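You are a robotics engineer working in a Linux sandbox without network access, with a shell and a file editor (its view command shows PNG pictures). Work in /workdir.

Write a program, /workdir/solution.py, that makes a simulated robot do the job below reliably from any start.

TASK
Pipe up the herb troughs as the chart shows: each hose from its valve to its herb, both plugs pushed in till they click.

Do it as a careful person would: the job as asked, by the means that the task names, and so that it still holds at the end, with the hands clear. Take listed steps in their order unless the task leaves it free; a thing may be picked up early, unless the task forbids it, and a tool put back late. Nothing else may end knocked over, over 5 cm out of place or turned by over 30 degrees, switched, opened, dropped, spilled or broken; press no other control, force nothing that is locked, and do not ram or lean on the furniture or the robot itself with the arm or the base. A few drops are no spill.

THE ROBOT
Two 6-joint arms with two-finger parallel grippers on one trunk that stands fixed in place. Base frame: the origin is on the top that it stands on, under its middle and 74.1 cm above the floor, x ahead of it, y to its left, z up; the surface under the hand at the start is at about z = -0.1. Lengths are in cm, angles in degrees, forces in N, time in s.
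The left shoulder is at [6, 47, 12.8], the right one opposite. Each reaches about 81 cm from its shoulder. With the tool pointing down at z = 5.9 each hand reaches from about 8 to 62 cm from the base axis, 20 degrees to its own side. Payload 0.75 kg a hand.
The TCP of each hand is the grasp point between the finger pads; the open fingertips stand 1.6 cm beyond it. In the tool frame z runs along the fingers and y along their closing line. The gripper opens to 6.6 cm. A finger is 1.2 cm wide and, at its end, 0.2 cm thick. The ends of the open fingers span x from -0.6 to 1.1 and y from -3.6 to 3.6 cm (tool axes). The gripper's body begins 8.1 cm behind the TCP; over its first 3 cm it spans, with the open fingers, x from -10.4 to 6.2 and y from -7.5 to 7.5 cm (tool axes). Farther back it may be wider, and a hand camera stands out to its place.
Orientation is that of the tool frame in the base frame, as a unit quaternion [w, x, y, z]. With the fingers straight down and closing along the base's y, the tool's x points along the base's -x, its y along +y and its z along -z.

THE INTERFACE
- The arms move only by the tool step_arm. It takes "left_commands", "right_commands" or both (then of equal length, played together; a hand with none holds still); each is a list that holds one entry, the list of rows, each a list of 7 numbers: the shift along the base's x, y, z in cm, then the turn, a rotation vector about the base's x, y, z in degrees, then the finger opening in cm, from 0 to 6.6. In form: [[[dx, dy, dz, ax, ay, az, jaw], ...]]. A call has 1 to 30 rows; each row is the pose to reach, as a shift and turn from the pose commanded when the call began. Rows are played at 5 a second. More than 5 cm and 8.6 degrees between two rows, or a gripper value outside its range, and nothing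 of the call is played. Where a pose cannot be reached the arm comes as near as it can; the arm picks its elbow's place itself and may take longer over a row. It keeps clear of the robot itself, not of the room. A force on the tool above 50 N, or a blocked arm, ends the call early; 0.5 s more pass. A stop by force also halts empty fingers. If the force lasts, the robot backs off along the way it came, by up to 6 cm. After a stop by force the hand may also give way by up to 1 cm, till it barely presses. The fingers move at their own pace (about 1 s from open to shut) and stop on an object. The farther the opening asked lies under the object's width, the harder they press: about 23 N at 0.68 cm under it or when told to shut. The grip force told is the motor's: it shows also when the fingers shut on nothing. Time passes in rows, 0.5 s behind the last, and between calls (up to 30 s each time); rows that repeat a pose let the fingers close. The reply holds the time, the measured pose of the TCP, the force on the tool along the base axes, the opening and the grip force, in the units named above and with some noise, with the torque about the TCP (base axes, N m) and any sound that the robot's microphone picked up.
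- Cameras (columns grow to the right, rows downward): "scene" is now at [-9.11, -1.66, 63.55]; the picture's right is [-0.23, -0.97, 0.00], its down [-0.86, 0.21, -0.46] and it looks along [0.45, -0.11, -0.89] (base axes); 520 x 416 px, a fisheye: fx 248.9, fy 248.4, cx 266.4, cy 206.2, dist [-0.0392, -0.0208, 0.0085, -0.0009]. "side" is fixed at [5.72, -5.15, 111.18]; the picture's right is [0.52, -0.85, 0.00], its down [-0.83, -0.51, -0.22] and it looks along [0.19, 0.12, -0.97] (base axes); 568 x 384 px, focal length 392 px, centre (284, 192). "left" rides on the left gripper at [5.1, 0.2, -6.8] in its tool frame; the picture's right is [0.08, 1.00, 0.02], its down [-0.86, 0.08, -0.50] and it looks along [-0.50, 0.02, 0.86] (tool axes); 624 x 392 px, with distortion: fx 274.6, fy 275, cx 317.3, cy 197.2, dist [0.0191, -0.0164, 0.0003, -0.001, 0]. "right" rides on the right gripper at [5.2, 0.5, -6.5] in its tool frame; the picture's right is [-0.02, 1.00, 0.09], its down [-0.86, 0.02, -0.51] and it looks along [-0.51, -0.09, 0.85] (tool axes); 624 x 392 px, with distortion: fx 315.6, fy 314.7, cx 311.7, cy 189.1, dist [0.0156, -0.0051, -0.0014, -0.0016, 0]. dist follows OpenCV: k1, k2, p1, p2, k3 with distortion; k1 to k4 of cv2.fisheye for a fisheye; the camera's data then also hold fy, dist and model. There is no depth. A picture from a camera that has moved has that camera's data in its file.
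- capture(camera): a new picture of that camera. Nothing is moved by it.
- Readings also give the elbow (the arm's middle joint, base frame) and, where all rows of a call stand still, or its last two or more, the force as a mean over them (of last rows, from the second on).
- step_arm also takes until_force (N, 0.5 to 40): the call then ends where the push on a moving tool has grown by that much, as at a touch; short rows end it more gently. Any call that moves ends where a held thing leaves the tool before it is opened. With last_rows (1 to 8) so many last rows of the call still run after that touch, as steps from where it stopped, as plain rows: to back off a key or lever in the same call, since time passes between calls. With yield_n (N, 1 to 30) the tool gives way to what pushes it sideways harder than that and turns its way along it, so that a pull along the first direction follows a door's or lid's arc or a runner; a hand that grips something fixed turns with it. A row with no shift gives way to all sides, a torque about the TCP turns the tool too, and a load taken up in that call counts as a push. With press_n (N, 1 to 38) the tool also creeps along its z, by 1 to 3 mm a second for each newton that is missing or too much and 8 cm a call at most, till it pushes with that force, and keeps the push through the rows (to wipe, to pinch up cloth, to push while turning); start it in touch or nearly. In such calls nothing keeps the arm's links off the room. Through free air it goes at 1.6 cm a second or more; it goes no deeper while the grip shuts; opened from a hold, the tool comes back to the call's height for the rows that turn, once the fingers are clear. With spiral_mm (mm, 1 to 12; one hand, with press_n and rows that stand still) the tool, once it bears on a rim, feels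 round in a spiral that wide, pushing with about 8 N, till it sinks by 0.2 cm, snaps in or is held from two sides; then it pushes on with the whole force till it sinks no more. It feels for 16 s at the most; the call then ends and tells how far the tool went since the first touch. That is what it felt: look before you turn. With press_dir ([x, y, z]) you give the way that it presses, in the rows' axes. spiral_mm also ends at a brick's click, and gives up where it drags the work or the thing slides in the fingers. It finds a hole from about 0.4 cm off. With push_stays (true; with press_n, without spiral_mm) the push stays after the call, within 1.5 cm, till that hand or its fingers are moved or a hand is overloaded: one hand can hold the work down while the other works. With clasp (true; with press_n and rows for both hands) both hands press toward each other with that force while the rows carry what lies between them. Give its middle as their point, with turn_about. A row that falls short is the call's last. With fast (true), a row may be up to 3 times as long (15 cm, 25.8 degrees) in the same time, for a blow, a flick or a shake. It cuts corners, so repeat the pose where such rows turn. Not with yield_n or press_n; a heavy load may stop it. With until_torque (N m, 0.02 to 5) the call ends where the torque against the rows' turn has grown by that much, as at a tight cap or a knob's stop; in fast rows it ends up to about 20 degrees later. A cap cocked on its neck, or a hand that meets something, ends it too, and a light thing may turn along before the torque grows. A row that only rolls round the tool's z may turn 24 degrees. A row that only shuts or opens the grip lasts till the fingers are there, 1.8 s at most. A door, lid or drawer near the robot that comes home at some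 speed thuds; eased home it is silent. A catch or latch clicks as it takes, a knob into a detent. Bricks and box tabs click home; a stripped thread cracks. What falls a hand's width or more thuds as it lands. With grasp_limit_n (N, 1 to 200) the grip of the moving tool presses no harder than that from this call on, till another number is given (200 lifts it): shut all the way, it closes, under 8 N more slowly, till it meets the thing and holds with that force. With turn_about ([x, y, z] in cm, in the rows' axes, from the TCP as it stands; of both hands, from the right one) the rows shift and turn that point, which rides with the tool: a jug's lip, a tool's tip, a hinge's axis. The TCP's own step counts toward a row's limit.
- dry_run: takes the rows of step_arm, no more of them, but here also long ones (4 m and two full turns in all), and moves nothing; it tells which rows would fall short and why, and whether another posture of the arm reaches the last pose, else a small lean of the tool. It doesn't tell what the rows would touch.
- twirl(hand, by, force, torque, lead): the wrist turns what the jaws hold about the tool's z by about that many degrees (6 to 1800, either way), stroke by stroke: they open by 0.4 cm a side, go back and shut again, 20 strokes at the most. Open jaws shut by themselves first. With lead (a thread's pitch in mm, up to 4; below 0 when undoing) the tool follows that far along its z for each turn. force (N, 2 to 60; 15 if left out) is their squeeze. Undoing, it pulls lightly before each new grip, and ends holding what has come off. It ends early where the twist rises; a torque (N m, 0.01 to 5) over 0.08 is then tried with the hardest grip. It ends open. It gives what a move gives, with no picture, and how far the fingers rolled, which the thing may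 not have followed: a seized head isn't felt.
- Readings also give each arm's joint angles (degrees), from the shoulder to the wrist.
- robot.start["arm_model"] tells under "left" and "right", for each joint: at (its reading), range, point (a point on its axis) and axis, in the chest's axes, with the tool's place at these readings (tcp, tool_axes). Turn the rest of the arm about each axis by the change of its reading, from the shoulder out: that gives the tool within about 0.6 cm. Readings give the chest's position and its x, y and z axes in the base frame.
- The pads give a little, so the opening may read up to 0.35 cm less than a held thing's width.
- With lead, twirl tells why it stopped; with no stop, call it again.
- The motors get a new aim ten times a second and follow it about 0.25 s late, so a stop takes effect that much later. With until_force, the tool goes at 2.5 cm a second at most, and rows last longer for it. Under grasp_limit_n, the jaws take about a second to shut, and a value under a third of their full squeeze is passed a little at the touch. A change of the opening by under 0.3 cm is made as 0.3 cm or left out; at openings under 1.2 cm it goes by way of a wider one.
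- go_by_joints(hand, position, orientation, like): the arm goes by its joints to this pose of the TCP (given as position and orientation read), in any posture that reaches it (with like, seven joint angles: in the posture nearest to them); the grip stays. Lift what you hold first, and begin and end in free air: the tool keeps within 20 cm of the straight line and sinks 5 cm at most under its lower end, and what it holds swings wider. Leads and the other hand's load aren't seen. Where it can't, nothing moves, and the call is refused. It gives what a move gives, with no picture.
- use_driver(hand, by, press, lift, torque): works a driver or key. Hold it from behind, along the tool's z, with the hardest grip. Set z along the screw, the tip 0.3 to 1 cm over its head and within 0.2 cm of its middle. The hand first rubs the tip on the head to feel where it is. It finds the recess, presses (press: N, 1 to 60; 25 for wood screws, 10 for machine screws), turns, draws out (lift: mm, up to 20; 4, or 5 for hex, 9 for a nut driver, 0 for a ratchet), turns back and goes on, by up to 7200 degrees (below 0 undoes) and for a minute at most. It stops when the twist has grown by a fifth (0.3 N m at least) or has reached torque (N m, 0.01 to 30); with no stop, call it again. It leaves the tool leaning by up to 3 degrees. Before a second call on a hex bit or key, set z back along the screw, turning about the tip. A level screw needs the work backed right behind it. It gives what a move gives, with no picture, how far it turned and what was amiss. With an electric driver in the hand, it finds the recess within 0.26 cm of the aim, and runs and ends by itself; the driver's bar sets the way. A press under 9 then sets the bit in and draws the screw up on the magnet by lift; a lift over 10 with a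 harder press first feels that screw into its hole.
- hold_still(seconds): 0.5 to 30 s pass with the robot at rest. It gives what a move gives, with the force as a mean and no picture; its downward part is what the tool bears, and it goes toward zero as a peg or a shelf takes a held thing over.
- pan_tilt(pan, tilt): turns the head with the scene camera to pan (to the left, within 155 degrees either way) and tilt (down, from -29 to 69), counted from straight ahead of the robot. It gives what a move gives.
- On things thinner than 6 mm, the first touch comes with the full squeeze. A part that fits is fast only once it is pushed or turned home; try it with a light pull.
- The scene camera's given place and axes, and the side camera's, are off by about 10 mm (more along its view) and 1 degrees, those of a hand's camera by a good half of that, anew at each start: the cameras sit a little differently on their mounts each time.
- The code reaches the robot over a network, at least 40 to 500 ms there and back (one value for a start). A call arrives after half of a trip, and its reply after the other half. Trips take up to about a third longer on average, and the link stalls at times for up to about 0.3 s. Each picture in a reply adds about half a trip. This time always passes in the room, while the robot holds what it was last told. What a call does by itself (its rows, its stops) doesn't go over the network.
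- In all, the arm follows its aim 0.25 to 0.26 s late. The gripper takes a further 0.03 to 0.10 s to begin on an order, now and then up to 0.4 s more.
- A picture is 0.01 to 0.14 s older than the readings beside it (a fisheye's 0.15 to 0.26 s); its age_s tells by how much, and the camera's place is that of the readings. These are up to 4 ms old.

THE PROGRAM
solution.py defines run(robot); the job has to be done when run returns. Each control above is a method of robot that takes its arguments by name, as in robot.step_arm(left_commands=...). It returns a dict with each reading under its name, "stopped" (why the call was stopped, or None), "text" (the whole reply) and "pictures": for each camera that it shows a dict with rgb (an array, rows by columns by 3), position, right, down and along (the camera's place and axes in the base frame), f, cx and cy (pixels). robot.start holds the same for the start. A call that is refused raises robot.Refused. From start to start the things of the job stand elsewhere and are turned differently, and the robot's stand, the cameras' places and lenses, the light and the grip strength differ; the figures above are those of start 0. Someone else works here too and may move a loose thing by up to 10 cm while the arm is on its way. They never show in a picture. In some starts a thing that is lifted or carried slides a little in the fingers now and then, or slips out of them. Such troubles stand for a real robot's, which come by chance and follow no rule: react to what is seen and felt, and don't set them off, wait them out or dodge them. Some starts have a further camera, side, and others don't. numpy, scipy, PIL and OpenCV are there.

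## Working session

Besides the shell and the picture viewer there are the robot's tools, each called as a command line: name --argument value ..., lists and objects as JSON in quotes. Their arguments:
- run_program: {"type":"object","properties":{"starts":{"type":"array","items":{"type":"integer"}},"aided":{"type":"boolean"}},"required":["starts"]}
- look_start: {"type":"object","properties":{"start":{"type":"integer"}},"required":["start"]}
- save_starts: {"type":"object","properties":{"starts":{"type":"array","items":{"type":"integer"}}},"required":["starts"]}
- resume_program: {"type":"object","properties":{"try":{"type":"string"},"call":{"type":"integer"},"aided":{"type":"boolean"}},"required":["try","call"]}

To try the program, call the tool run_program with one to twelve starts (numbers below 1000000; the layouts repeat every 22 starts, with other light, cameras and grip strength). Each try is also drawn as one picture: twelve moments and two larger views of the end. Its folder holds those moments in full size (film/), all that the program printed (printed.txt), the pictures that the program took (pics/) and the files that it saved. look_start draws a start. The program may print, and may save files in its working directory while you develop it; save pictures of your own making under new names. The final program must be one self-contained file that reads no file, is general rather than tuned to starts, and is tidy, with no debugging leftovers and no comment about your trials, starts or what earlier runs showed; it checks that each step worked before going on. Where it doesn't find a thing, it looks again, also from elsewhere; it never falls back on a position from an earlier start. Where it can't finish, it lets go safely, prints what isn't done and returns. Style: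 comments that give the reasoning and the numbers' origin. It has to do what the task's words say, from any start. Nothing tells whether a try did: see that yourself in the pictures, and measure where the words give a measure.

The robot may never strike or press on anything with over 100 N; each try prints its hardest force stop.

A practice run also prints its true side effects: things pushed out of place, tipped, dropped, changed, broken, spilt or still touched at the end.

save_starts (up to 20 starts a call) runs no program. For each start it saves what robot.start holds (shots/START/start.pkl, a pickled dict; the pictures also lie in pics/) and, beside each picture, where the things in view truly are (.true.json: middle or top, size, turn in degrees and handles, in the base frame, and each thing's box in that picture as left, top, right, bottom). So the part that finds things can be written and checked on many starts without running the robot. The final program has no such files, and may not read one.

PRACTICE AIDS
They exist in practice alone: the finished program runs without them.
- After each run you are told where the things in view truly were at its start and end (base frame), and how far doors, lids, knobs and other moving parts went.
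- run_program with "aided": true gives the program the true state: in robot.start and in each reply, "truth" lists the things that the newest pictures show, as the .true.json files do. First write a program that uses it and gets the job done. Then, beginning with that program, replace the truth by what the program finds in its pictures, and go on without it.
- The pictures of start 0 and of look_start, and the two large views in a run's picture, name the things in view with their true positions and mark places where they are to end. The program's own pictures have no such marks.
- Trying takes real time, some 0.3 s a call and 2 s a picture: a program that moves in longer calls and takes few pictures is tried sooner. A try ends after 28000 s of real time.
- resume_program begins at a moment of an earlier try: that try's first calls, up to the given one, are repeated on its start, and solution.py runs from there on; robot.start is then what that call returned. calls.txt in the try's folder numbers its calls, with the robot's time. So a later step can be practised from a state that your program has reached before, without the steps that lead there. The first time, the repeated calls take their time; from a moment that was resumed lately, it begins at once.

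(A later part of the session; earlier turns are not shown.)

```bash
cd /workdir; cat parts/60_job.py | sed -n 1,520p
```

```text
# ---------------------------------------------------------------------------
# Looking round
# ---------------------------------------------------------------------------
class End:
    """One of the ten connections to make."""

    def __init__(self, colour, box, y):
        self.colour, self.box, self.y = colour, box, y
        self.clicked = False
        self.pulled = False     # its plug has just been pulled clear by the hose
        self.setbacks = self.misses = 0
        self.tried = []         # the grips (arm, tilt) with which it was brought to the socket

    def __str__(self):
        return f"the {self.colour} plug at the {self.box.name}"

    @property
    def filled(self):
        return self.y in self.box.filled

    @filled.setter
    def filled(self, filled):
        (self.box.filled.add if filled else self.box.filled.discard)(self.y)

    @property
    def margin(self):
        """The room to leave round the hand when taking its plug; less once nothing else has worked."""
        return MARGIN * ramp(self.setbacks, 5, 2)

    @contextlib.contextmanager
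    def supposed(self, filled):
        """Plans as if the socket were filled, or free."""
        truly, self.filled = self.filled, filled
        yield
        self.filled = truly

    def seat(self, depth=SEATED):
        """Where the barrel's middle is when the spigot's end is that deep in the socket."""
        return self.box.world([depth - TIP - FACE, self.y, SOCKET_Z])

    def aim(self, depth):
        """Where to steer the spigot's end (in, left, up); after a miss, a little off."""
        return np.r_[depth, [(0, 0), (0, 0.15), (0, -0.15), (0.15, 0), (-0.15, 0)][self.misses % 5]]


class Site:
    """The robot at its table, and what it knows about the things there."""

    def __init__(self, robot):
        self.robot, self.belief = robot, Belief()
        self.arms = [Arm(robot, name, self.belief) for name in ("left", "right")]
        self.head = self.belief.add(0, CAMERA_ERROR)
        self.troughs = [Box(self.belief, "long trough", 11.79, (7.59, 0.0, -7.59)),
                        Box(self.belief, "short trough", 8.51, (4.28, -4.28))]
        self.block = Box(self.belief, "valve block", 9.59, (7.62, 3.81, 0.0, -3.81, -7.62))
        self.boxes = [*self.troughs, self.block]
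        for box, other in itertools.permutations(self.boxes, 2):
            box.others.append(other)
        self.chart, self.plug = Chart(self.belief), Plug(self.belief)
        self.planner = Planner(self.boxes, self.chart, self.plug)
        self.ends, self.scene = [], None

    @staticmethod
    def rest_pose(arm, tilt=10):
        """High and to the side, out of the scene camera's and the other arm's way."""
        return np.array([32.0, 38.0 * arm.side, 28.0]), attitude(0, tilt)

    def park(self, arm):
        rest = self.rest_pose(arm)
        if norm(arm.pose()[0] - rest[0]) < 4:
            return
        for _ in range(16):
            try:
                if arm.pose()[0][2] < self.belief.table + 4:
                    arm.move(*backed(*arm.pose()))
                arm.set_jaw(JAW)
                self.planner.go(arm, rest)
                return arm.anchor()
            except Setback:     # it is close to something, or its wrist is awkwardly bent
                with contextlib.suppress(Setback, self.robot.Refused):
                    if arm.pose()[0][2] > 24 and min(self.planner.clearance(arm, [arm.q])) > 2:
                        return arm.anchor(rest)
                with contextlib.suppress(Setback):
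                    self.planner.back_off(arm)
        raise Setback(f"the {arm.name} arm cannot get clear")

    def use(self, arm):
        """Only one arm works at a time."""
        self.park(self.arms[arm is self.arms[0]])
        return arm

    def nearer_arm(self, place):
        return self.arms[int(place[1] < 0)]

    def find_fingers(self, arm):
        """Swings the arm aside above all things, and learns how its camera sits,
        from the fingertips against the table."""
        arm.move(*self.rest_pose(arm), via=[(arm.pose()[0] * [1, 1, 0] + 28 * UP, arm.pose()[1])])
        arm.anchor()
        for jaw in (JAW_OPEN, JAW):
            arm.set_jaw(jaw)
            for tilt in (-15, -25, -5):
                arm.move(*self.rest_pose(arm, tilt))
                if learn(arm.look(), Fingers(arm), met=0.8):
                    break
        arm.move(*self.rest_pose(arm))

    def table_top(self, view):
        """The scene picture's pixels in which something may stand on the table."""
        origin, axes = self.chart.frame()
        along = np.linspace(-57, 57, 9)
        outline = np.vstack([cuboid([3 - origin[0]], along, [-Chart.RAISED]), cuboid([12], along, [-6])])
        board = self.chart.world(cuboid([0], np.linspace(-22, 22, 5), [0, 31]))
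        return view.fill(origin + outline @ turn([0, 0, yaw_of(axes[:, 0])]).T) & ~view.fill(board, 1)

    def open_ground(self, view):
        """The pixels in which a loose plug may lie."""
        allowed = ~view.hidden if view.arm else self.table_top(view)
        parts = [box.world(part) for box in self.boxes for part in box.bulk]
        parts += [self.chart.world(cuboid([0, 12], [15 * side, 19.5 * side], [-13.5, 0])) for side in (1, -1)]
        parts += [end.seat() + 1.15 * Plug.BARREL @ end.box.frame()[1].T for end in self.ends if end.filled]
        for corners in parts:
            if ((corners - view.p) @ view.rot[:, 2]).min() > 1:
                allowed = allowed & ~view.fill(corners, 2)
        return allowed

    def look_over(self):
        """Takes a scene picture with the arms out of the way, and finds anew
        whatever is not where it was. Tells whether chart and boxes all show."""
        for arm in self.arms:
            self.park(arm)
        view = self.scene = View(self.robot.capture(camera="scene")["pictures"]["scene"], self.belief, self.head)
        if Fit(view, self.chart).met < 0.6 and not self.chart.locate(view):
            return False
        allowed, found = self.table_top(view), []
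        for box in self.boxes:
            found.append(box.locate(view, allowed))
            allowed &= ~view.fill(box.world(np.vstack(box.bulk)), 1)
        return all(found)

    def aim_camera(self, arm, point, yaw, tilt, distance):
        """Brings a point into the picture's upper half, where no finger is, as nearly
        from the given direction as the arm can manage. Tells whether it could."""
        sight = arm.camera[0] + distance * unit(np.array([-0.33, 0.0, 1.0]))
        options = []
        for change in cuboid([0, -15, 15, -35, 35, -60, 60], [0, -10, 10, -20, 22, -35], [0]):
            rot = attitude(yaw + change[0], tilt + change[1])
            goal = point - rot @ sight, rot
            options.append((self.planner.rate(arm, [goal]) + norm(change / [30, 15, 1]), goal))
        for _, goal in cheapest(options)[:6]:
            via = self.planner.route(arm, goal)
            if via is not None:
                self.use(arm).move(*goal, via=via)
                return True
        return False

    def survey(self, arm, box):
        """Measures a box from several sides, which also calibrates the arm, and reads its labels."""
        found = 0
        for y, yaw, tilt, distance in [(0, 0, 35, 26), (3, 15, 42, 20), (-3, -15, 30, 20),
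                                       (0, 0, 45, 30), (6, 0, 35, 22), (-6, 0, 35, 22)]:
            if self.aim_camera(arm, box.world([-FACE, y, LABEL_Z]), box.yaw + yaw, tilt, distance):
                view = arm.look()
                if learn(view, box, met=0.7, seen=45):
                    box.read_labels(view)
                    found += 1
            if found >= 3 and len(box.labels) == len(box.sockets):
                return
        if not found or len(box.labels) < len(box.sockets):
            raise Setback(f"the labels on the {box.name} cannot be read")

    def prepare(self):
        """Finds the chart and the boxes, and works out which plug goes where."""
        for arm in self.arms:
            if self.scene is None:
                self.find_fingers(arm)
        for pan, tilt in ((0, 52), (-12, 47), (12, 57)):    # each shows the chart and the whole table
            self.robot.pan_tilt(pan=pan, tilt=tilt)
            self.robot.hold_still(seconds=0.5)              # the fisheye's pictures lag
            if self.look_over():
                break
        else:
            raise Setback("the chart and the boxes are not all to be seen")
        colours, digits, words = self.chart.read(self.scene)
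        for arm, box in itertools.product(self.arms, self.boxes):
            if box is self.block or arm is self.nearer_arm(box.frame()[0]):
                self.survey(arm, box)
        # The chart's numbers and words are matched with those on the boxes as pictures.
        for prints, boxes in ((digits, [self.block]), (words, self.troughs)):
            sockets = [(box, y) for box in boxes for y in box.sockets]
            likeness = [[printed @ box.labels[y] for box, y in sockets] for printed in prints]
            matches = linear_sum_assignment(likeness, maximize=True)[1]
            self.ends += [End(colour, *sockets[k]) for colour, k in zip(colours, matches)]

    def clutter(self, places, yaw):
        """How much lies where the fingers come down beside a plug, from 0 to 1."""
        beside = cuboid(np.linspace(-1.5, 1.5, 5), [-1.8, -1.3, 1.3, 1.8], [0]) @ turn([0, 0, yaw]).T
        shade = self.scene.sample(self.scene.rgb.min(axis=2), places[..., None, :] + beside)
        return ramp(shade, 0.8, 0.4).mean(axis=-1)

    def inspect(self, arm, colour, place):
        """Measures the plug that was sighted at place from above. Returns that
        picture, or None if the plug is not there."""
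        if not self.aim_camera(arm, place, 0, 0, 21):
            return None
        view = arm.look()
        ground = self.open_ground(view)
        plugs = find_plugs(view, colour, ground & view.fill(place + cuboid([-4, 4], [-4, 4], [0])))
        for at, yaw in sorted(plugs, key=lambda plug: norm(plug[0] - place)):
            guesses = []
            # A hose across it can mislead, and its ends look alike but for the hose.
            for more in (0, 180, 45, -135, -45, 135, 90, -90):
                self.plug.expect(colour, at, yaw + more)
                fit = Fit(view, self.plug)
                x, y, z, way, _ = fit.values(self.plug.pose)
                middle = view.on_level(view.project([x, y, z + self.belief.table]), at[2])[0]
                guesses.append((fit.met + 0.3 * trace_hose(view, ground, middle, way, 3)[1].mean(), way))
                if len(guesses) > 1 and max(guesses)[0] > 1.1:
                    break
            self.plug.expect(colour, at, max(guesses)[1])
            # On bare table between hoses the fit has to stray far to meet any edges.
            fit = best_fit(view, self.plug)
            if norm(fit.z) < 3.5 and fit.accept(met=0.4):
                return view
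        return None

    def search(self, end):
        """Goes over the table with the hands' cameras, for a plug that the scene
        camera does not show. Returns its picture from above."""
        spots = cuboid([14, 28, 41, 52], [-38, -12, 12, 38], [self.belief.table])
        for spot in spots[np.argsort(norm(spots - end.seat(-8)))]:
            arm = self.nearer_arm(spot)
            if self.aim_camera(arm, spot, 0, 0, 30):
                view = arm.look_wide()
                for place, _ in find_plugs(view, end.colour, self.open_ground(view)):
                    view = self.inspect(arm, end.colour, place)
                    if view:
                        return view
        raise Setback("the plug is nowhere to be seen")

    def measure_depth(self, end):
        """How deep a plug is in the socket, seen from above; None if none is there."""
        for yaw, tilt in ((0, 12), (25, 25), (-25, 25)):
            arms = sorted(self.arms, key=lambda arm: arm is not self.nearer_arm(end.seat(-10)))
            arm = next((arm for arm in arms if self.aim_camera(arm, end.seat(), end.box.yaw + yaw, tilt, 18)), None)
            if arm is None:
                continue
            view = arm.look()
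            self.belief.loosen(end.box.pose, 0.1 * Box.SWAY)
            learn(view, end.box, met=0.5)
            self.plug.expect(end.colour, end.seat(), end.box.yaw, (0.3, 0.3, 0.15, 3, 3))
            if learn(view, self.plug, met=0.5):
                # A picture tells distance poorly, but the socket's height is known.
                at = view.on_level(view.project(self.plug.place), end.seat()[2])[0]
                return (at - end.seat(0)) @ heading(end.box.yaw)
        return None


# ---------------------------------------------------------------------------
# Taking plugs up and putting them down
# ---------------------------------------------------------------------------
# The way to a socket: the hand's roll about the plug, and the spigot's depth and height where the carry ends.
Approach = collections.namedtuple("Approach", "strain roll standoff lift")


class Handling(Site):
    BARRED = 20     # the strain counted for a socket that no hand can get at

    def __init__(self, robot):
        super().__init__(robot)
        self.approaches, self.planned_for = {}, 0.0     # kept while the boxes stay in these poses

    def twin(self, end):
        """The connection at the other end of the same hose."""
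        return next(other for other in self.ends if other.colour == end.colour and other is not end)

    def neighbours(self, end):
        """The connections that are within a finger's reach of this one."""
        return [other for other in self.ends if other.box is end.box and 0 < abs(other.y - end.y) < 5]

    def approach(self, arm, end, tilt):
        """The best way to a socket with a grip of that tilt. Rolling the hand about
        the plug brings the wrist nearer to the shoulder, or away from a neighbour.
        It needs 10 degrees either way to twist, better 20."""
        def pose(roll, depth=SEATED, lift=0.0):
            return grip_pose(end.seat(depth) + lift * UP, end.box.yaw, tilt, roll)

        def rated(cost, roll, standoff, lift):
            # The socket shows best from afar and above, but another box may stand there.
            cramped = 8 * ramp(self.planner.gaps(end.seat(standoff - TIP)[None])[0], 2.5, 0)
            strain = self.planner.rate(arm, [pose(roll, standoff, lift), pose(roll, standoff + 0.5), pose(roll)], 0)
            poor_sight = 0.7 * (4 + standoff) + 0.3 * (CARRY - lift)
            return Approach(cost + 0.5 * strain + cramped + poor_sight, roll, standoff, lift)

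        poses = np.array([self.belief.x[box.pose] for box in self.boxes])
        if (abs(poses - self.planned_for) > 0.5 * Box.SWAY).any():
            self.approaches, self.planned_for = {}, poses
        key = arm, end, tilt, *(other.filled for other in self.neighbours(end))
        if key not in self.approaches:
            with end.supposed(filled=False):
                rolls = np.arange(-60, 61, 10)
                seated = np.array([self.planner.rate(arm, [pose(roll)], 0) for roll in rolls])
                costs = (ndimage.maximum_filter(seated, 3) + 0.3 * ndimage.maximum_filter(seated.clip(0, 4), 5)
                         + (rolls / 30) ** 2)
                options = [rated(cost, roll, standoff, lift)
                           for cost, roll in cheapest(zip(costs[1:-1], rolls[1:-1]))[:3]
                           for standoff, lift in ((-4, CARRY), (-4, 0.7), (-2.3, 2))]
            self.approaches[key] = min(options, default=Approach(np.inf, 0, 0, 0))
        return self.approaches[key]

    def grip_strain(self, end, place, yaw, arm, tilt, roll=0.0):
        """The strain of coming down on a lying plug and lifting it."""
        p, rot = grip_pose(place, yaw, tilt, roll)
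        poses = [(p - back * heading(yaw) + lift * UP, rot) for back, lift in ((4, 8), (2, 3), (0, 0), (0, 7))]
        return self.planner.rate(arm, poses, end.margin)

    def grips_for(self, end):
        """(strain, arm, tilt) of the grips that serve for pushing the plug in, the easiest first.
        At 35 degrees the camera sights well along the plug, and the fingers still clear the table."""
        grips = itertools.product(self.arms, (35, 28, 42, 22, 17, 48))
        return cheapest((self.approach(arm, end, tilt).strain + ((tilt - 35) / 14) ** 2 + end.tried.count((arm, tilt))
                         + norm(end.seat() - arm.shoulder) / 30, arm, tilt) for arm, tilt in grips)

    def plan(self, end, place, yaw, roll=0.0):
        """(arm, tilt) of a grip that serves both for picking the plug up and for pushing it in.
        A strained arm shakes the box, so it had better hand the plug over to the other."""
        grips = self.grips_for(end)
        options = [(strain + self.grip_strain(end, place, yaw, arm, tilt, roll), arm, tilt)
                   for strain, arm, tilt in grips if strain < grips[0][0] + max(2.5, 3 * end.setbacks - 3)]
        return next((option[1:] for option in cheapest(options)), None)

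    def taker(self, end):
        """The arm that best pushes the plug in."""
        return next((grip[1] for grip in self.grips_for(end)), self.nearer_arm(end.seat()))

    def least_strain(self, end):
        return min([self.BARRED] + [grip[0] for grip in self.grips_for(end)])

    def hindrance(self, end):
        """By how much the plug, once it is in, would strain the way to the free sockets beside it."""
        free = [other for other in self.neighbours(end) if not other.filled]
        with end.supposed(filled=True):
            hindered = sum(map(self.least_strain, free))
        return hindered - sum(map(self.least_strain, free))

    def any_grip(self, end, place, yaw):
        """(arm, tilt) of a grip that at least serves to lay the plug down elsewhere."""
        grips = itertools.product(self.arms, (20, 10, 0, 30, -15, 45, -30))
        options = [(self.grip_strain(end, place, yaw, arm, tilt) + abs(tilt - 15) / 20, arm, tilt)
                   for arm, tilt in grips]
        return next((option[1:] for option in cheapest(options)), None)

    def in_the_way(self, view):
        """The pixels that show hoses, or plugs other than the inspected one."""
        black = (view.rgb.max(axis=2) < 0.33) & ~view.masks[self.plug.colour]
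        for part in (Plug.SPIGOT, Plug.SLEEVE):
            black &= ~view.fill(self.plug.world(part), 2)
        coloured = np.any([view.masks[colour] for colour in COLOURS if colour != "white"], axis=0)
        return (black | coloured & ~view.fill(self.plug.world(Plug.BARREL), 4)) & self.open_ground(view)

    def way_in(self, view):
        """(crowding, run_up, draw_back, crossed) for the inspected plug: how much hose (cm
        across) lies where the fingers best come down, how far behind the plug that is,
        how far the plug must be drawn back to get it out from under a hose, and whether
        one crosses behind the fingers. Hoses over the plug's front can be pushed off;
        one behind it would shove the plug away."""
        along, across = np.arange(-4.5, 3.3, 0.25), np.arange(-1.6, 1.65, 0.1)
        spots = self.plug.place + cuboid(along, across, [0]) @ turn([0, 0, yaw_of(self.plug.way)]).T
        taken = 0.1 * view.sample(self.in_the_way(view), spots).reshape(len(along), -1)
        foreign = np.maximum(taken.sum(axis=1) - 0.1 - 0.65 * (along < -2), 0)      # less its own hose
        crowding = foreign + taken[:, abs(across) > 0.85].sum(axis=1)
        options = [(crowding[abs(along + back) < 1].mean(), back) for back in np.arange(0, 2.6, 0.5)]
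        crowding, run_up = min(options, key=lambda option: option[0] + 0.06 * option[1])
        crossings = along[(foreign > 0.15) & (along > -run_up)]
        crossed = 0.25 * foreign[along <= -run_up].sum() > 0.5      # a whole crossing covers 1 square cm
        return crowding, run_up, 3.5 - crossings.min() if len(crossings) else 0.0, crossed

    def follow_plug(self, view):
        """Measures the lying plug again; the fingers may have stirred it through a hose."""
        if not self.plug.follow(view, [0.03, 0.03, 0.01, 1, 0.5], [0.8, 0.6, 0.05, 8, 3], met=0.4):
            raise Setback("the plug has moved")

    def check_grip(self, view, slip=1.0):
        """Measures how the plug sits in the fingers; it may have slid."""
        drift = slip * np.array([0.08, 0.02, 0.08, 1.5, 3])
        if view.arm.opening < 1.0 or not self.plug.follow(view, drift, [0.3, 0.05, 0.3, 2, 10], met=0.5):
            raise Setback("the plug is not to be seen in the fingers")
        self.plug.hide(view)

    def grip_is_sound(self):
        """The pads reach under the plug's axis, and stop short of its front."""
        (place, axes), (p, rot) = self.plug.frame(), self.plug.arm.pose()
        toe, heel = (p + np.array([[-0.4, 0, FINGER_END], [0.6, 0, FINGER_END]]) @ rot.T - place) @ axes
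        return (toe[2] + heel[2]) / 2 < -0.03 and toe[0] < 1.4 and heel[0] > -1.1

    def is_snagged(self, view):
        """Whether another hose lies across the held barrel: even in the deepest shade
        no more than 3 % of that is about as black as its sleeve."""
        barrel, sleeve, hose = (view.fill(self.plug.world(part)) for part in (Plug.BARREL, Plug.SLEEVE, Plug.HOSE))
        value, shown = blur(view.rgb.max(axis=2), 1), ~widen(~barrel | sleeve | hose, 2)
        return sleeve.any() and (value[shown] < 1.5 * np.median(value[sleeve])).sum() > 0.06 * shown.sum()

    def grip(self, arm, tilt, run_up=0.0, roll=0.0, crowded=False):
        """Steers the fingers round the inspected plug by the hand's camera, and shuts them.
        Among hoses they come down hardly wider than the barrel, so as to part them from it."""
        def pose(back=0.0, lift=0.0):
            at, yaw, pitch = self.plug.place, yaw_of(self.plug.way), np.clip(pitch_of(self.plug.way), -15, 8)
            at[2] = max(at[2], self.belief.table + BODY_R - 0.35)   # the table is known to about 3 mm
            return grip_pose(at - back * heading(yaw) + lift * UP, yaw, tilt, roll, pitch)

        self.planner.go(self.use(arm), pose(run_up + 4, 8))
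        for back, lift in ((1.5, 4), (0.6, 1.8)):
            self.follow_plug(arm.look())
            arm.move(*pose(run_up + back, lift), pace=0.5)
        self.follow_plug(arm.look())
        arm.settle(*pose(run_up + 0.5, 1.5))
        if run_up or crowded:
            with arm.opened(2 * BODY_R + 0.3 if crowded else JAW):
                arm.move(*pose(run_up, 0.3), pace=0.25, push=GENTLY)
            arm.move(*pose(min(run_up, 0.3), 0.2), pace=0.25, push=GENTLY)
            self.follow_plug(arm.look())
        for _ in range(3):
            arm.move(*pose(), pace=0.25, push=GENTLY)
            self.follow_plug(arm.look())
            if (abs(arm.pose()[0] - pose()[0]) < [0.25, 0.25, 0.1]).all():
                break
        if norm(arm.pose()[0] - pose()[0]) > 0.7:
            raise Setback("the fingers do not get round the plug")
        arm.set_jaw(0)
        self.plug.take(arm)
        if not 1.0 < arm.opening < 1.6:     # the barrel reads about 1.25 cm
            raise Setback("the fingers did not shut on the plug alone")

    def lift(self, arm, draw_back):
        p, rot = arm.pose()
        p = p - draw_back * heading(yaw_of(self.plug.way))
        arm.move(p + 2.5 * UP, rot, via=[(p + 0.4 * UP, rot)], pace=0.5)
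        view = arm.look()
        self.check_grip(view)
        if not self.grip_is_sound():
            raise Setback("the plug sits badly in the fingers")
        if self.is_snagged(view):
            raise Setback("another hose has got between the fingers")
        arm.move(p + (SOCKET_Z + CARRY - BODY_R) * UP, rot)

    def plug_pose(self, place, yaw, roll=0.0, pitch=0.0):
        """The hand's pose that brings the held plug there."""
        (at, axes), (p, rot) = self.plug.frame(), self.plug.arm.pose()
        change = plug_axes(yaw, pitch, roll) @ square_up(axes).T
        return place + change @ (p - at), change @ rot

    def carry(self, arm, end, goal):
        """Carries the held plug, if there is a free way; tells whether there was."""
        via = self.planner.route(arm, goal)
        if via is not None and not arm.tow([*via, goal], step=3, most=4 + end.setbacks):
            raise Setback("the plug's hose is caught")
        return via is not None

    def let_go(self, arm, jaw=JAW):
        with contextlib.suppress(Setback):
            arm.move(*arm.pose(), push=GENTLY)      # ease off first, or the hand would jump
        self.plug.arm = None
        arm.set_jaw(jaw)

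    def spot_cost(self, spots, yaw):
        """How ill places suit a plug: near things, among hoses, or with its hose
        taut, which would turn it. The shortest hose spans 26 cm with ease."""
        taut = np.maximum(self.planner.span(spots) - 26, 0)
        return 40 * (ramp(self.planner.gaps(spots), 8, 2) + self.clutter(spots, yaw)) + 3 * taut

    def carry_to_free_spot(self, arm, end):
        """Brings the held plug over a spot from which it can be taken for its socket,
        if possible even should its springy hose swing it back to the way that it points now."""
        here, now, options, drops = self.plug.place, yaw_of(self.plug.way), [], []
        spots = here * [1, 1, 0] + cuboid(range(-24, 25, 3), range(-24, 25, 3), [self.belief.table + BODY_R])
        # The taker's wrist will be 9 cm behind the plug, and is at ease within 54 cm of its shoulder.
        far = np.maximum(norm(spots - 9 * heading(now) - self.taker(end).shoulder) - 54, 0) * min(1 + end.setbacks, 4)
        far[self.planner.span(spots) > LEASH] = np.inf
        for aside in (0, -35, 35):
            yaw = end.box.yaw / 2 + aside
            costs = (self.spot_cost(spots, yaw) + 40 * self.clutter(spots, yaw + 90) + abs(aside) / 12 + far
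                     + 0.4 * norm(spots - end.seat(-12)) + 0.3 * norm(spots - here))
            options += zip(costs, spots, itertools.repeat(yaw))
        for cost, spot, yaw in cheapest(options)[:150]:
            # Coming in forwards straightens the hose behind the plug.
            poses = [self.plug_pose(spot - back * heading(yaw) + lift * UP, yaw)
                     for back, lift in ((5, 7), (0, 3), (0, 0))]
            if len(drops) < 12 and self.planner.rate(arm, poses) < 4 and self.plan(end, spot, yaw):
                risk = sum(8 for swung in (yaw - 30, yaw + 30, now) if not self.plan(end, spot, swung))
                drops.append((cost + risk, *poses[:2]))
        for _, above, low in cheapest(drops):
            if self.carry(arm, end, above):
                return arm.move(*low)

    def lay_down(self, arm, end):
        """Puts the held plug on the table, and lets go."""
        with contextlib.suppress(Setback):
            if arm.opening > 0.8 and self.plug.place[2] > self.belief.table + 3.8:
                self.carry_to_free_spot(arm, end)
        with contextlib.suppress(Setback):
            p, rot = arm.pose()
            low = np.r_[p[:2], min(p[2], self.belief.table + 1.8)], rot
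            if arm.opening > 0.8 and self.planner.rate(arm, [low]) < np.inf:
                arm.move(*low, pace=0.5, push=GENTLY)
        # A bent hose turns the plug crosswise, and would wedge it between fingers that open less than its length.
        self.let_go(arm, np.clip(JAW + 2 * self.planner.clearance(arm, [arm.q], MARGIN)[0], JAW, 5.2))

    def hose_grips(self, view):
        """(cost, place, yaw) of the best places to take the inspected plug's hose."""
        ground = self.open_ground(view)
        path, black = trace_hose(view, ground, self.plug.place, yaw_of(self.plug.way), 14)
        taken, across = ~ground | self.in_the_way(view), cuboid([-0.25, 0, 0.25], np.arange(-1.6, 1.65, 0.1), [0])
        yaws = [yaw_of(way) for way in -ndimage.uniform_filter1d(np.gradient(path, axis=0), 3, axis=0)]
        widths = np.array([3.3 * view.sample(taken, at + across @ turn([0, 0, yaw]).T).mean()
                           for at, yaw in zip(path, yaws)])
        grips = []
        for k in range(3, len(path) - 2):
            # A hose alone measures up to 0.6 cm. One that runs close beside it comes along,
            # and one that crosses farther back gets in the fingers' way.
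            width, crossed = widths[k - 2:k + 3].max(), widths[k:k + 12].max() > 0.9
```

```bash
cd /workdir; cat parts/60_job.py | sed -n 520,1010p
```

```text
            width, crossed = widths[k - 2:k + 3].max(), widths[k:k + 12].max() > 0.9
            if width < 1.5 and black[k - 1:k + 2].min() > 0.5 and black[:k].mean() > 0.5:
                grips.append((20 * ramp(width, 0.55, 1.0) + 10 * crossed + 0.2 * k, path[k], yaws[k]))
        return cheapest(grips)[:12]

    def plan_pull(self, view, end):
        """(arm, the hand's pose on the hose, its pose after the pull), or None."""
        def hand(place, yaw, tilt):
            # The fingertips are to touch the table, which is known to about 3 mm.
            rot = attitude(yaw, tilt)
            return np.r_[place[:2], self.belief.table - 0.15 + 0.6 * abs(rot[2, 0])] - FINGER_END * rot[:, 2], rot

        def rated(place, yaw, arm, flip, tilt):
            poses = [backed(*hand(place, yaw + flip, tilt), by) for by in (7, 0)]
            return self.planner.rate(arm, poses, end.margin) + abs(tilt) / 15 + (arm is not view.arm), arm, flip, tilt

        options, lengths, bends = [], (4, 6, 8, 11, 14), (0, -25, 25, -50, 50, -75, 75)
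        for cost, place, yaw in self.hose_grips(view)[::2]:
            holds = [rated(place, yaw, *hold) for hold in itertools.product(self.arms, (0, 180), (0, 20, -20, 40))]
            for (strain, *hold), length, bend in itertools.product(cheapest(holds)[:2], lengths, bends):
                goal = place - length * heading(yaw + bend)
                # The plug trails after the hand.
                trail = yaw_of(self.plug.place - goal)
                spot = goal + norm(self.plug.place - place) * heading(trail) + 0.3 * UP
                passing = self.clutter(np.linspace(place, goal, 6), yaw + bend).mean()
                taut = max(self.planner.span(goal) + norm(spot - goal) - 33, 0)
                effort = self.spot_cost(spot[None], trail)[0] + 20 * passing + taut + 0.2 * length + abs(bend) / 40
                options.append((cost + strain + effort, hold, place, yaw, goal, trail, spot))
        pulls = []
        for cost, (arm, flip, tilt), place, yaw, goal, trail, spot in cheapest(options)[:150]:
            first, last = hand(place, yaw + flip, tilt), hand(goal, trail + flip, tilt)
            if len(pulls) < 12 and self.planner.rate(arm, [first, *between([first, last], 3, 20)], end.margin) < 6:
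                pulls.append((cost + 8 * (self.plan(end, spot, trail) is None), arm, first, last))
        return next(((arm, first, last) for _, arm, first, last in cheapest(pulls)
                     if self.planner.route(arm, backed(*first, 7)) is not None), None)

    def pull_clear(self, arm, end):
        """Draws the inspected plug onto open ground by its hose; tells whether a way was found."""
        at, behind = self.plug.place, self.plug.place - 8 * heading(yaw_of(self.plug.way))
        if not self.aim_camera(arm, np.array([min(at[0], behind[0]), (at[1] + behind[1]) / 2, at[2]]), 0, 0, 26):
            return False
        view = arm.look_wide()
        learn(view, self.plug, met=0.4)
        pull = self.plan_pull(view, end)
        if pull is None:
            return False
        arm, (p0, r0), (p1, r1) = pull
        self.planner.go(self.use(arm), backed(p0, r0, 7))
        arm.settle(*backed(p0, r0, 2))
        arm.move(p0, r0, pace=0.25, push=GENTLY)
        with arm.opened(0):
            if not arm.tow([(p0 + UP, r0), (p1 + UP, r1)], step=1.3, most=2.5 + end.setbacks, push=GENTLY):
                end.setbacks += 0.6     # the next pull is firmer
        return True


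# ---------------------------------------------------------------------------
# Pushing plugs in, and the job as a whole
# ---------------------------------------------------------------------------
class Job(Handling):
    PATIENCE = 8        # setbacks after which a plug is given up
    STRAYED = 3.2       # a box is put back from here on, well before the 5 cm that it may be off
    SIGHT_ERROR = 0.08 * UP     # a spigot in its socket is measured that much above it

    def sight_socket(self, arm, end, slip=0.4, shove=0.02):
        """Measures plug and box in one picture; the box may have been shoved by so
        many cm. Returns whether it was made out, and where the spigot's end is."""
        view = arm.look()
        self.check_grip(view, slip)
        seen = end.box.follow(view, shove * Box.SWAY, 0.5 * Box.SWAY, met=0.55)
        return seen, self.tip(end)

    def tip(self, end):
        """The spigot's end from the socket's mouth: in, left, up."""
        return (self.plug.world([TIP, 0, 0]) - end.seat(TIP)) @ turn([0, 0, end.box.yaw]) - self.SIGHT_ERROR

    def tip_pose(self, end, tip, roll):
        """The hand's pose that brings the spigot's end there, pointing into the socket.
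        Once in, the plug takes its slope from the socket, give or take a degree;
        levelling it against that would only turn it in the fingers, more each time."""
        pitch = np.clip(pitch_of(self.plug.way), -1, 1.5) if tip[0] > 0.3 else 0.0
        place = end.seat(0) + turn([0, 0, end.box.yaw]) @ (tip + self.SIGHT_ERROR) - TIP * np.radians(pitch) * UP
        return self.plug_pose(place, end.box.yaw, roll, pitch)

    def line_up(self, arm, end, approach, seen):
        """Brings the spigot to the socket's mouth. The plug hides the socket for the
        last 1.5 cm; there the rest of the box's face guides it. Joints that
        keep their way are the most exact, so every correction also goes forward."""
        first = [approach.standoff + 0.5, *(depth for depth in (-2.3, -1.3, -0.7) if depth > approach.standoff + 0.5)]
        for depths in [first, (-0.4,)] + 2 * [(-1.7, -1.1, -0.7), (-0.4,)]:
            for depth in depths:
                arm.move(*self.tip_pose(end, end.aim(depth), approach.roll), pace=0.4)
                seen_before, (seen, tip) = seen, self.sight_socket(arm, end)
                if depth < -1.2 and not (seen or seen_before):
                    raise Setback("the socket is not where it was")
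            if norm((tip - end.aim(0))[1:]) < 0.14:     # the mouth is a funnel that catches from about 2 mm
                break
        if not self.grip_is_sound():
            raise Setback("the plug has slid in the fingers")
        arm.move(*self.tip_pose(end, end.aim(-0.05), approach.roll), pace=0.4, push=GENTLY)

    def twist(self, arm, box, pose, most, push, down=0.0):
        """Rolls the hand about the plug's axis and back to the pose, to either side by
        as much of most degrees as there is room for, and pushes along the axis and down (N).
        The strokes ease in and out, to shake the box less."""
        def rolled(angle):
            return pose[0] - lever + turn(angle * axis) @ lever, turn(angle * axis) @ pose[1]

        def is_free(angle):
            track = arm.chain.follow(arm.q, [pose, rolled(angle / 2), rolled(angle)])
            return (arm.chain.allows(track, 6) and arm.chain.stretch(track[-1]) < 60.2
                    and abs(track[-1] - track[0]).max() < 45        # a nearly straight wrist would have to spin
                    and (abs(angle) < 7 or self.planner.clearance(arm, track[-1:])[1] > 0
                         and min(self.planner.without(box).clearance(arm, track[-1:], MARGIN / 2)) > 0))

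        lever, axis, via = arm.pose()[0] - self.plug.place, heading(yaw_of(self.plug.way)), []
        angles = [next(filter(is_free, way * np.arange(abs(most), 0, -4)), 0) for way in np.sign([most, -most])]
        angles *= 1 + int(np.ptp(angles) < 25)
        for first, last in zip([0, *angles], [*angles, 0]):
            phases = np.linspace(0, np.pi, 3 + int(abs(last - first) / 3.7))[1:]
            via += map(rolled, first + (last - first) * (1 - np.cos(phases)) / 2)
        arm.move(*pose, via=via[:-1], pace=0.95, push=push * axis - down * UP)

    def draw_box(self, arm, end, roll):
        """Slides the box to where it should be by the held plug, which sticks in its
        socket even half way in, as long as it is not twisted."""
        box, strays = end.box, [np.inf] * 3
        while 0.5 < box.stray < strays[-3] - 0.3:       # as long as three steps still gain something
            strays.append(box.stray)
            tip, seat, step = self.tip(end), end.seat(), box.way_back * 0.7 / max(box.stray, 0.7)
            with box.supposed(step):
                pose, way = self.tip_pose(end, tip, roll), unit(end.seat() - seat)
                is_free = self.planner.rate(arm, [pose], 0) < np.inf
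            if tip[0] < 0.15 or not is_free:
                return
            arm.move(*pose, pace=0.3, push=2 * way)
            # The box has come as far as the plug.
            self.belief.x[box.pose] += step
            self.belief.x[box.pose[:2]] += (turn([0, 0, box.yaw]) @ (self.tip(end) - tip))[:2]
            self.sight_socket(arm, end, slip=1.0, shove=0.15)

    def press_home(self, arm, end, roll):
        """Twists the plug to and fro under a light push until it clicks; tells whether it did.

        A straight push takes about 15 N. A box may give way at half of that, and
        once it has slid it goes on sliding at 3 N; the other hand cannot reach the
        troughs to hold them. Twisted, the plug creeps in at 2 to 5 N. So the push
        grows only while the plug sticks. A box that slides is held down on the table
        through the plug, and is drawn back if it has gone far all the same.
        """
        box, push, hold, deepest, blind = end.box, 2.0, 0.0, -1.0, 0
        hand, seat, tilt, stray = arm.pose()[0], end.seat(), self.plug.tilt, box.stray
        for step in range(60):
            seen, tip = self.sight_socket(arm, end, slip=1.0, shove=0.04 + 0.5 * norm(arm.pose()[0] - hand))
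            # The deeper the plug, the more of the box the fingers hide, and the vaguer the measure.
            inside, off_axis = tip[0] > 0.1, norm(tip[1:]) > 0.4 + 0.4 * max(tip[0], 0)
            if tip[0] > 0.3 and not off_axis and box.stray > (1.5 if arm.heard_click else stray + 2.5):
                self.draw_box(arm, end, roll)
                tip, seat = self.tip(end), end.seat()
            hand, blind = arm.pose()[0], 0 if seen else blind + 1
            shoved = box.stray > stray + (2.5 if inside else 1.5)
            missed = off_axis or not inside and push > (5.5 if tip[0] > -0.1 else 3.5)
            at_stop = tip[0] > SEATED + 0.8 or push > (7 if tip[0] > SEATED - 0.1 else 12)
            if arm.heard_click or missed or shoved or at_stop or blind > 2:
                break
            # The spigot bears the more, the deeper it is; beyond 3.5 N the plug tips in the fingers and jams.
            bearable = np.clip(10 * tip[0], 0, 3.5)
            if (end.seat() - seat) @ heading(box.yaw) > 0.22:
                push = push if hold < bearable else max(push - 1, 2.0)
                hold, seat = hold + 1.5, end.seat()
            elif tip[0] < deepest + 0.03:
                push += 0.5 if push < 4 else 0.3
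            deepest = max(deepest, tip[0])
            # A plug that tips forward in the fingers shows that the arm is pulling it up.
            down = min(max(hold, 0.4 * (self.plug.tilt - tilt)), bearable)
            # Once the socket holds the spigot's end, the hand lines up with that, or it would wedge it.
            # The first twists are small, to let it find the mouth.
            aim = tip + [0.05, 0, 0] if inside else end.aim(0.1)
            swing = (22 if inside or step > 1 else 8) * (-1) ** step
            self.twist(arm, box, self.tip_pose(end, aim, roll), swing, push, down)
        return arm.heard_click

    def draw_out(self, arm, end):
        """Twists the plug out again, since a plain pull would drag the box along.
        Returns how deep it still is."""
        p = arm.pose()[0]
        for _ in range(12):
            depth = self.sight_socket(arm, end, slip=1.0, shove=0.1 + 0.5 * norm(arm.pose()[0] - p))[1][0]
            (p, rot), axis = arm.pose(), heading(end.box.yaw)
            if depth < 0.1:
                arm.move(p - max(depth + 1.5, 0.5) * axis, rot, pace=0.3, push=GENTLY)
                break
            self.twist(arm, end.box, (p - 0.05 * axis, rot), 22, -2.5)
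        return depth

    def work_in(self, arm, end, roll):
        """Works the lined-up plug in. Tells whether it is in the socket now, clicked or stuck."""
        arm.heard_click, end.filled = end.clicked, False    # for planning, its own plug is no obstacle
        end.box.note_home()
        try:
            # Should a click go unheard, the plug is deep and withstands a pull.
            depth = SEATED if self.press_home(arm, end, roll) else self.draw_out(arm, end)
            end.clicked = depth > SEATED - 0.2
        except Setback as setback:      # leave it, rather than drag the box about by it
            print(f"{end}: {setback}")
            depth, end.clicked = self.tip(end)[0], arm.heard_click
        end.filled = end.clicked or depth > 0.1
        return end.filled

    def leave(self, arm, end, approach):
        """Lets go of a plug in its socket, and backs off without catching its hose."""
        self.let_go(arm)
        (p, rot), axis = arm.pose(), heading(end.box.yaw)
        arm.move(p + approach.standoff * axis + approach.lift * UP, rot,
                 via=[backed(p, rot, 0.6 * approach.lift)], pace=0.4, push=GENTLY)
        if not end.clicked:
            raise Setback("the plug is stuck short of the click")

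    def held_approach(self, arm, end):
        """The way to the socket for the plug as it now sits in the fingers."""
        approach = self.approach(arm, end, self.plug.tilt)
        if approach.strain == np.inf:
            self.approaches = {}
            raise Setback("the socket cannot be reached with this grip")
        return approach

    def connect(self, arm, end):
        """Carries the held plug to its socket and pushes it home."""
        tilt, approach = self.plug.tilt, self.held_approach(arm, end)
        goal = self.plug_pose(end.seat(approach.standoff) + approach.lift * UP, end.box.yaw, approach.roll)
        if not self.carry(arm, end, goal):
            raise Setback("there is no free way to the socket")
        seen, _ = self.sight_socket(arm, end, slip=1.5, shove=0.1)
        for _ in range(3):
            if not self.grip_is_sound() or abs(self.plug.tilt - tilt) > 12:
                raise Setback("the plug has slid in the fingers")
            self.line_up(arm, end, approach, seen)
            if self.work_in(arm, end, approach.roll):
                return self.leave(arm, end, approach)
            end.misses += 1
            approach = self.held_approach(arm, end)
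        raise Setback("the plug does not go in")

    def reseat(self, end):
        """Takes a new grip on a plug in its socket, which has not clicked or whose box has strayed."""
        if self.measure_depth(end) is None:
            end.filled = end.clicked
            raise Setback("the plug is not to be seen in its socket")
        grips = self.grips_for(end)
        if not grips:
            raise Setback("the socket cannot be reached")
        _, arm, tilt = grips[0]
        approach = self.approach(arm, end, tilt)
        self.grip(arm, tilt, roll=approach.roll)
        if not self.work_in(arm, end, approach.roll):
            raise Setback("the plug has to be put in anew")
        self.leave(arm, end, approach)

    def block_pose(self, side, tilt, change=(0, 0, 0)):
        """The hand's pose on one end of the valve block, above the sockets; unlike a trough, its
        green part fits between the fingers. Wrist and jaws give, so it lags their turn by 11 degrees."""
        with self.block.supposed(change):
            rot = attitude(self.block.yaw - 90 * side + np.clip(change[2], -11, 11), tilt)
            return self.block.world([-FACE / 2, 7.5 * side, 6.5]) - FINGER_END * rot[:, 2], rot

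    def block_grip(self, change):
        """(arm, side, tilt) of a grip by which the valve block's pose can be changed so, or None."""
        def strain(arm, side, tilt):
            poses = [backed(*self.block_pose(side, tilt, share * change), by) for share in (0, 1) for by in (8, 0)]
            return self.planner.without(self.block).rate(arm, poses, MARGIN / 2) + abs(tilt - 25) / 20

        grips = itertools.product(self.arms, SIGNS, range(-5, 56, 10))
        return next((option[1:] for option in cheapest((strain(*grip), *grip) for grip in grips)), None)

    def make_room(self, ends):
        """Should one of these sockets be cramped, chooses the least shift of
        the valve block that opens the way to all. Tells whether it chose one."""
        def serves(aside, strain):
            change = block.way_back - block.aside + aside
            with block.supposed(change):
                opens = (self.planner.without(block).gaps(block.world(rim)).min() > MARGIN
                         and all(self.least_strain(end) < strain for end in ends))
            return opens and self.block_grip(change)

        block, ends = self.block, sorted(ends, key=self.least_strain, reverse=True)
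        # At a strain of 10 the hand all but grazes a box. A shift that fell short is made good sooner.
        cramped = 7.5 if block.aside.any() else 10
        if self.least_strain(ends[0]) > cramped and block.setbacks < self.PATIENCE / 2:
            block.note_home()
            rim = cuboid(4.8 * SIGNS, (block.half_length + 0.7) * np.linspace(-1, 1, 15), [1])
            asides = sorted(cuboid([0, 3.5, -3.5], [0, 3.5, -3.5], [0, 17, -17, 34, -34]),
                            key=lambda aside: norm(aside / Box.SWAY))
            for strain, aside in itertools.product((4.5, 6, cramped), asides):
                if serves(aside, strain):
                    block.aside = aside
                    return True
        return False

    def shift(self, block, arm, *grip):
        """Slides the valve block to where it should be, and measures it there."""
        self.planner.go(self.use(arm), backed(*self.block_pose(*grip), 8))
        arm.set_jaw(JAW_OPEN)
        try:
            for by in (6, 3):
                learn(arm.look(), block, met=0.6)
                arm.settle(*backed(*self.block_pose(*grip), by))
            arm.move(*self.block_pose(*grip), pace=0.3, push=GENTLY)
            arm.set_jaw(FACE - 1)
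            if abs(arm.opening - FACE) > 0.5:
                raise Setback("the fingers did not get round it")
            goal = self.block_pose(*grip, block.way_back)
            arm.move(*goal, pace=0.25, push=GENTLY)
            lag = (goal[0] - arm.pose()[0]) * [1, 1, 0]
            arm.move(goal[0] + min(norm(lag), 1.5) * unit(lag), goal[1], pace=0.25, push=GENTLY)
            self.belief.reset(block.pose, block.home + block.aside, Box.SWAY)
        finally:
            self.let_go(arm, JAW_OPEN)
            arm.move(*backed(*arm.pose(), 8), push=GENTLY)
            arm.set_jaw(JAW)
        self.look_over()
        self.survey(arm, block)

    def place_block(self, ends):
        """Shifts the valve block if that opens the way to these sockets, or
        back when it has strayed or none is left. Tells whether it tried."""
        block = self.block
        block.aside = block.aside * bool(ends)
        misplaced = ends and self.make_room(ends) or block.stray > self.STRAYED
        grip = misplaced and block.setbacks < self.PATIENCE and self.block_grip(block.way_back)
        if grip:
            block.setbacks += 0.7
            self.attempt(self.shift, block, *grip)
            block.aside = block.aside - block.way_back      # there it is to stay for now
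        return bool(grip)

    def handle(self):
        """The connection by whose plug a box that has strayed can best be drawn back, if any."""
        options = []
        for box in self.boxes:
            ends = [end for end in self.ends if end.box is box and end.clicked and end.setbacks < self.PATIENCE]
            if box.stray > self.STRAYED:
                before = [(self.least_strain(end), end.seat()) for end in ends]
                with box.supposed(box.way_back):
                    options += [(strain + self.least_strain(end) + end.setbacks - norm(end.seat() - seat), end)
                                for end, (strain, seat) in zip(ends, before) if strain < self.BARRED]
        return next((option[1] for option in cheapest(options)), None)

    def fetch(self, end, place, arm):
        """Brings the plug that was sighted at place to its socket, or else to where it can be taken better."""
        view = place is not None and self.inspect(arm, end.colour, place) or self.search(end)
        self.planner.tether = self.twin(end).seat(-5) if self.twin(end).filled else None
        crowding, run_up, draw_back, crossed = self.way_in(view)
        place, yaw = self.plug.place, yaw_of(self.plug.way)
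        # Rolled about the plug the hand reaches up to 6 cm farther, but one finger meets the table early.
        rolls = (0, 10, -10, 18, -18) if end.setbacks else (0,)
        roll = next((roll for roll in rolls if self.plan(end, place, yaw, roll)), 0)
        direct = self.plan(end, place, yaw, roll)
        grip = direct or self.any_grip(end, place, yaw)
        # A hose right across the fingers' place is a crowding of about 1. One that
        # merely crosses the plug mostly slides off, so that gets a try.
        hemmed_in = crowding > 0.1 or end.setbacks >= 1 and (crossed or run_up > 1)
        end.pulled = (grip is None or hemmed_in and not end.pulled) and self.pull_clear(view.arm, end)
        if end.pulled or not direct:
            end.setbacks += 0.4     # so that this cannot go on for ever
        if end.pulled:
            return
        if grip is None:
            raise Setback("the plug cannot be taken as it lies")
        self.grip(*grip, run_up, roll, crowded=crowding > 0.1)
        self.lift(grip[0], draw_back)
        if direct:
            end.tried.append(grip)
            self.connect(grip[0], end)
        else:
            self.lay_down(grip[0], end)

    def candidates(self):
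        """(cost, end, place, yaw) for the loose plugs in the scene picture, the most promising first."""
        sighted, allowed = [], self.open_ground(self.scene)
        for colour in COLOURS:
            ends = sorted((e for e in self.ends if e.colour == colour and not e.filled), key=lambda e: e.seat()[1])
            plugs = find_plugs(self.scene, colour, allowed, len(ends))
            # The right plug goes to the right socket, so that the hose gets no loop.
            plugs.sort(key=lambda plug: plug[0][1])
            if len(plugs) == 1:
                ends.sort(key=lambda e: norm(e.seat() - plugs[0][0]))
            sighted += [(end, *plug, ends) for end, plug in zip(ends, plugs)]
        options = []
        for end, place, yaw, ends in sighted:
            # Short carries disturb least.
            effort = np.mean([norm(e.seat() - at) + 30 * self.clutter(at, way)
                              for e, at, way, _ in sighted if e in ends])
            # Before its sockets a hose hangs in the air, where it bars the way to other plugs.
            hanging = np.array([[e.seat(depth) for depth in range(0, -13, -2)] for e in ends])
            barred = sum((ramp(norm((hanging - at)[..., :2]), 5.5, 2.5) * [35, 35, 35, 25, 15, 8, 5]).max()
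                         for other, at, *_ in sighted if other not in ends)
            # While one plug is carried the other creeps towards the boxes and under
            # other hoses, so the one that has less room goes first.
            room = min(self.planner.gaps(place[None])[0], 12) - 25 * self.clutter(place, yaw) + 2 * end.box.is_trough
            # The other one ends up within some 25 cm of this one's socket, where its arm must still get at it.
            stranded = max(norm(end.seat(-10) - self.taker(self.twin(end)).shoulder) - 70, 0) * (len(ends) - 1)
            cost = effort + barred + room + stranded + 12 * end.setbacks - 30 * end.pulled
            options.append((cost, end, place, yaw))
        return cheapest(options)

    def next_step(self, ends):
        """(end, place, arm): best a plug that can go straight in, else any in sight, else one to search for."""
        hindrances = [max(self.hindrance(end), 1.5) for end in ends]
        ends = [end for end, hindrance in zip(ends, hindrances) if hindrance == min(hindrances)]
        ends = [end for end in ends if end.setbacks < min(other.setbacks for other in ends) + 3]
        # A plug that is left lying gets under the later hoses. So a hose that is
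        # begun gets finished, and none is begun that cannot be finished at once.
        ends = [end for end in ends if self.twin(end).filled] or [end for end in ends if self.twin(end) in ends] or ends
        options = [option[1:] for option in self.candidates() if option[1] in ends]
        for end, place, yaw in options:
            # From afar, a plug with another hose at its tip seems to point backwards.
            grip = self.plan(end, place, yaw + 180 * (abs(yaw) > 120))
            if grip:
                return end, place, grip[0]
        for end, place, _ in options:
            return end, place, self.nearer_arm(place)
        return min(ends, key=lambda end: end.setbacks), None, None

    def check_plugs(self):
        """Looks whether the plugs are still home: a tug on a hose may have drawn one."""
        for end in sorted((end for end in self.ends if end.clicked), key=lambda end: end.seat(-10)[1]):
            depth = self.measure_depth(end)
            end.clicked = depth is not None and depth > SEATED - 0.3    # it is measured to about 1 mm

    def attempt(self, step, subject, *arguments):
        """Takes a step for a connection or a box, and frees the hand if it fails."""
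        try:
            step(subject, *arguments)
        except Setback as setback:
            print(f"{subject}: {setback}")
            subject.setbacks += 1
            if self.plug.arm and subject.filled:
                self.let_go(self.plug.arm)
            elif self.plug.arm:
                self.lay_down(self.plug.arm, subject)

    def advance(self):
        """Takes the next step; tells whether there was one left."""
        self.look_over()
        ends = [end for end in self.ends if not end.clicked and end.setbacks < self.PATIENCE]
        if self.place_block(ends):
            return True
        handle, unlatched = self.handle(), [end for end in ends if end.filled]
        reachable = [end for end in ends if self.grips_for(end)]
        if unlatched:
            self.attempt(self.reseat, unlatched[0])
        elif handle:
            handle.setbacks += 3
            self.attempt(self.reseat, handle)
        elif reachable:
            self.attempt(self.fetch, *self.next_step(reachable))
        elif ends:
            print(f"{ends[0]}: the socket cannot be reached")
            ends[0].setbacks = self.PATIENCE
        else:
            return False
        return True

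    def work(self):
        """Connects plug after plug, until a last look finds nothing more to do."""
        for _ in range(50):     # five steps for each plug
            if not self.advance():
                self.check_plugs()
                if not self.advance():
                    return


def run(robot):
    job = Job(robot)
    for _ in range(3):
        try:
            if not job.ends:
                job.prepare()
            job.work()
            break
        except (Setback, robot.Refused) as setback:
            print(f"Interrupted: {setback}")
    for arm in job.arms:
        with contextlib.suppress(Setback, robot.Refused):
            if job.plug.arm is arm:
                job.let_go(arm)
            job.park(arm)
    missing = [str(end) for end in job.ends if not end.clicked] if job.ends else ["all plugs"]
    missing += [f"putting the {box.name} back" for box in job.boxes if box.stray > 5]
    print("Not done: " + ", ".join(missing) if missing else "All hoses are connected.")
```

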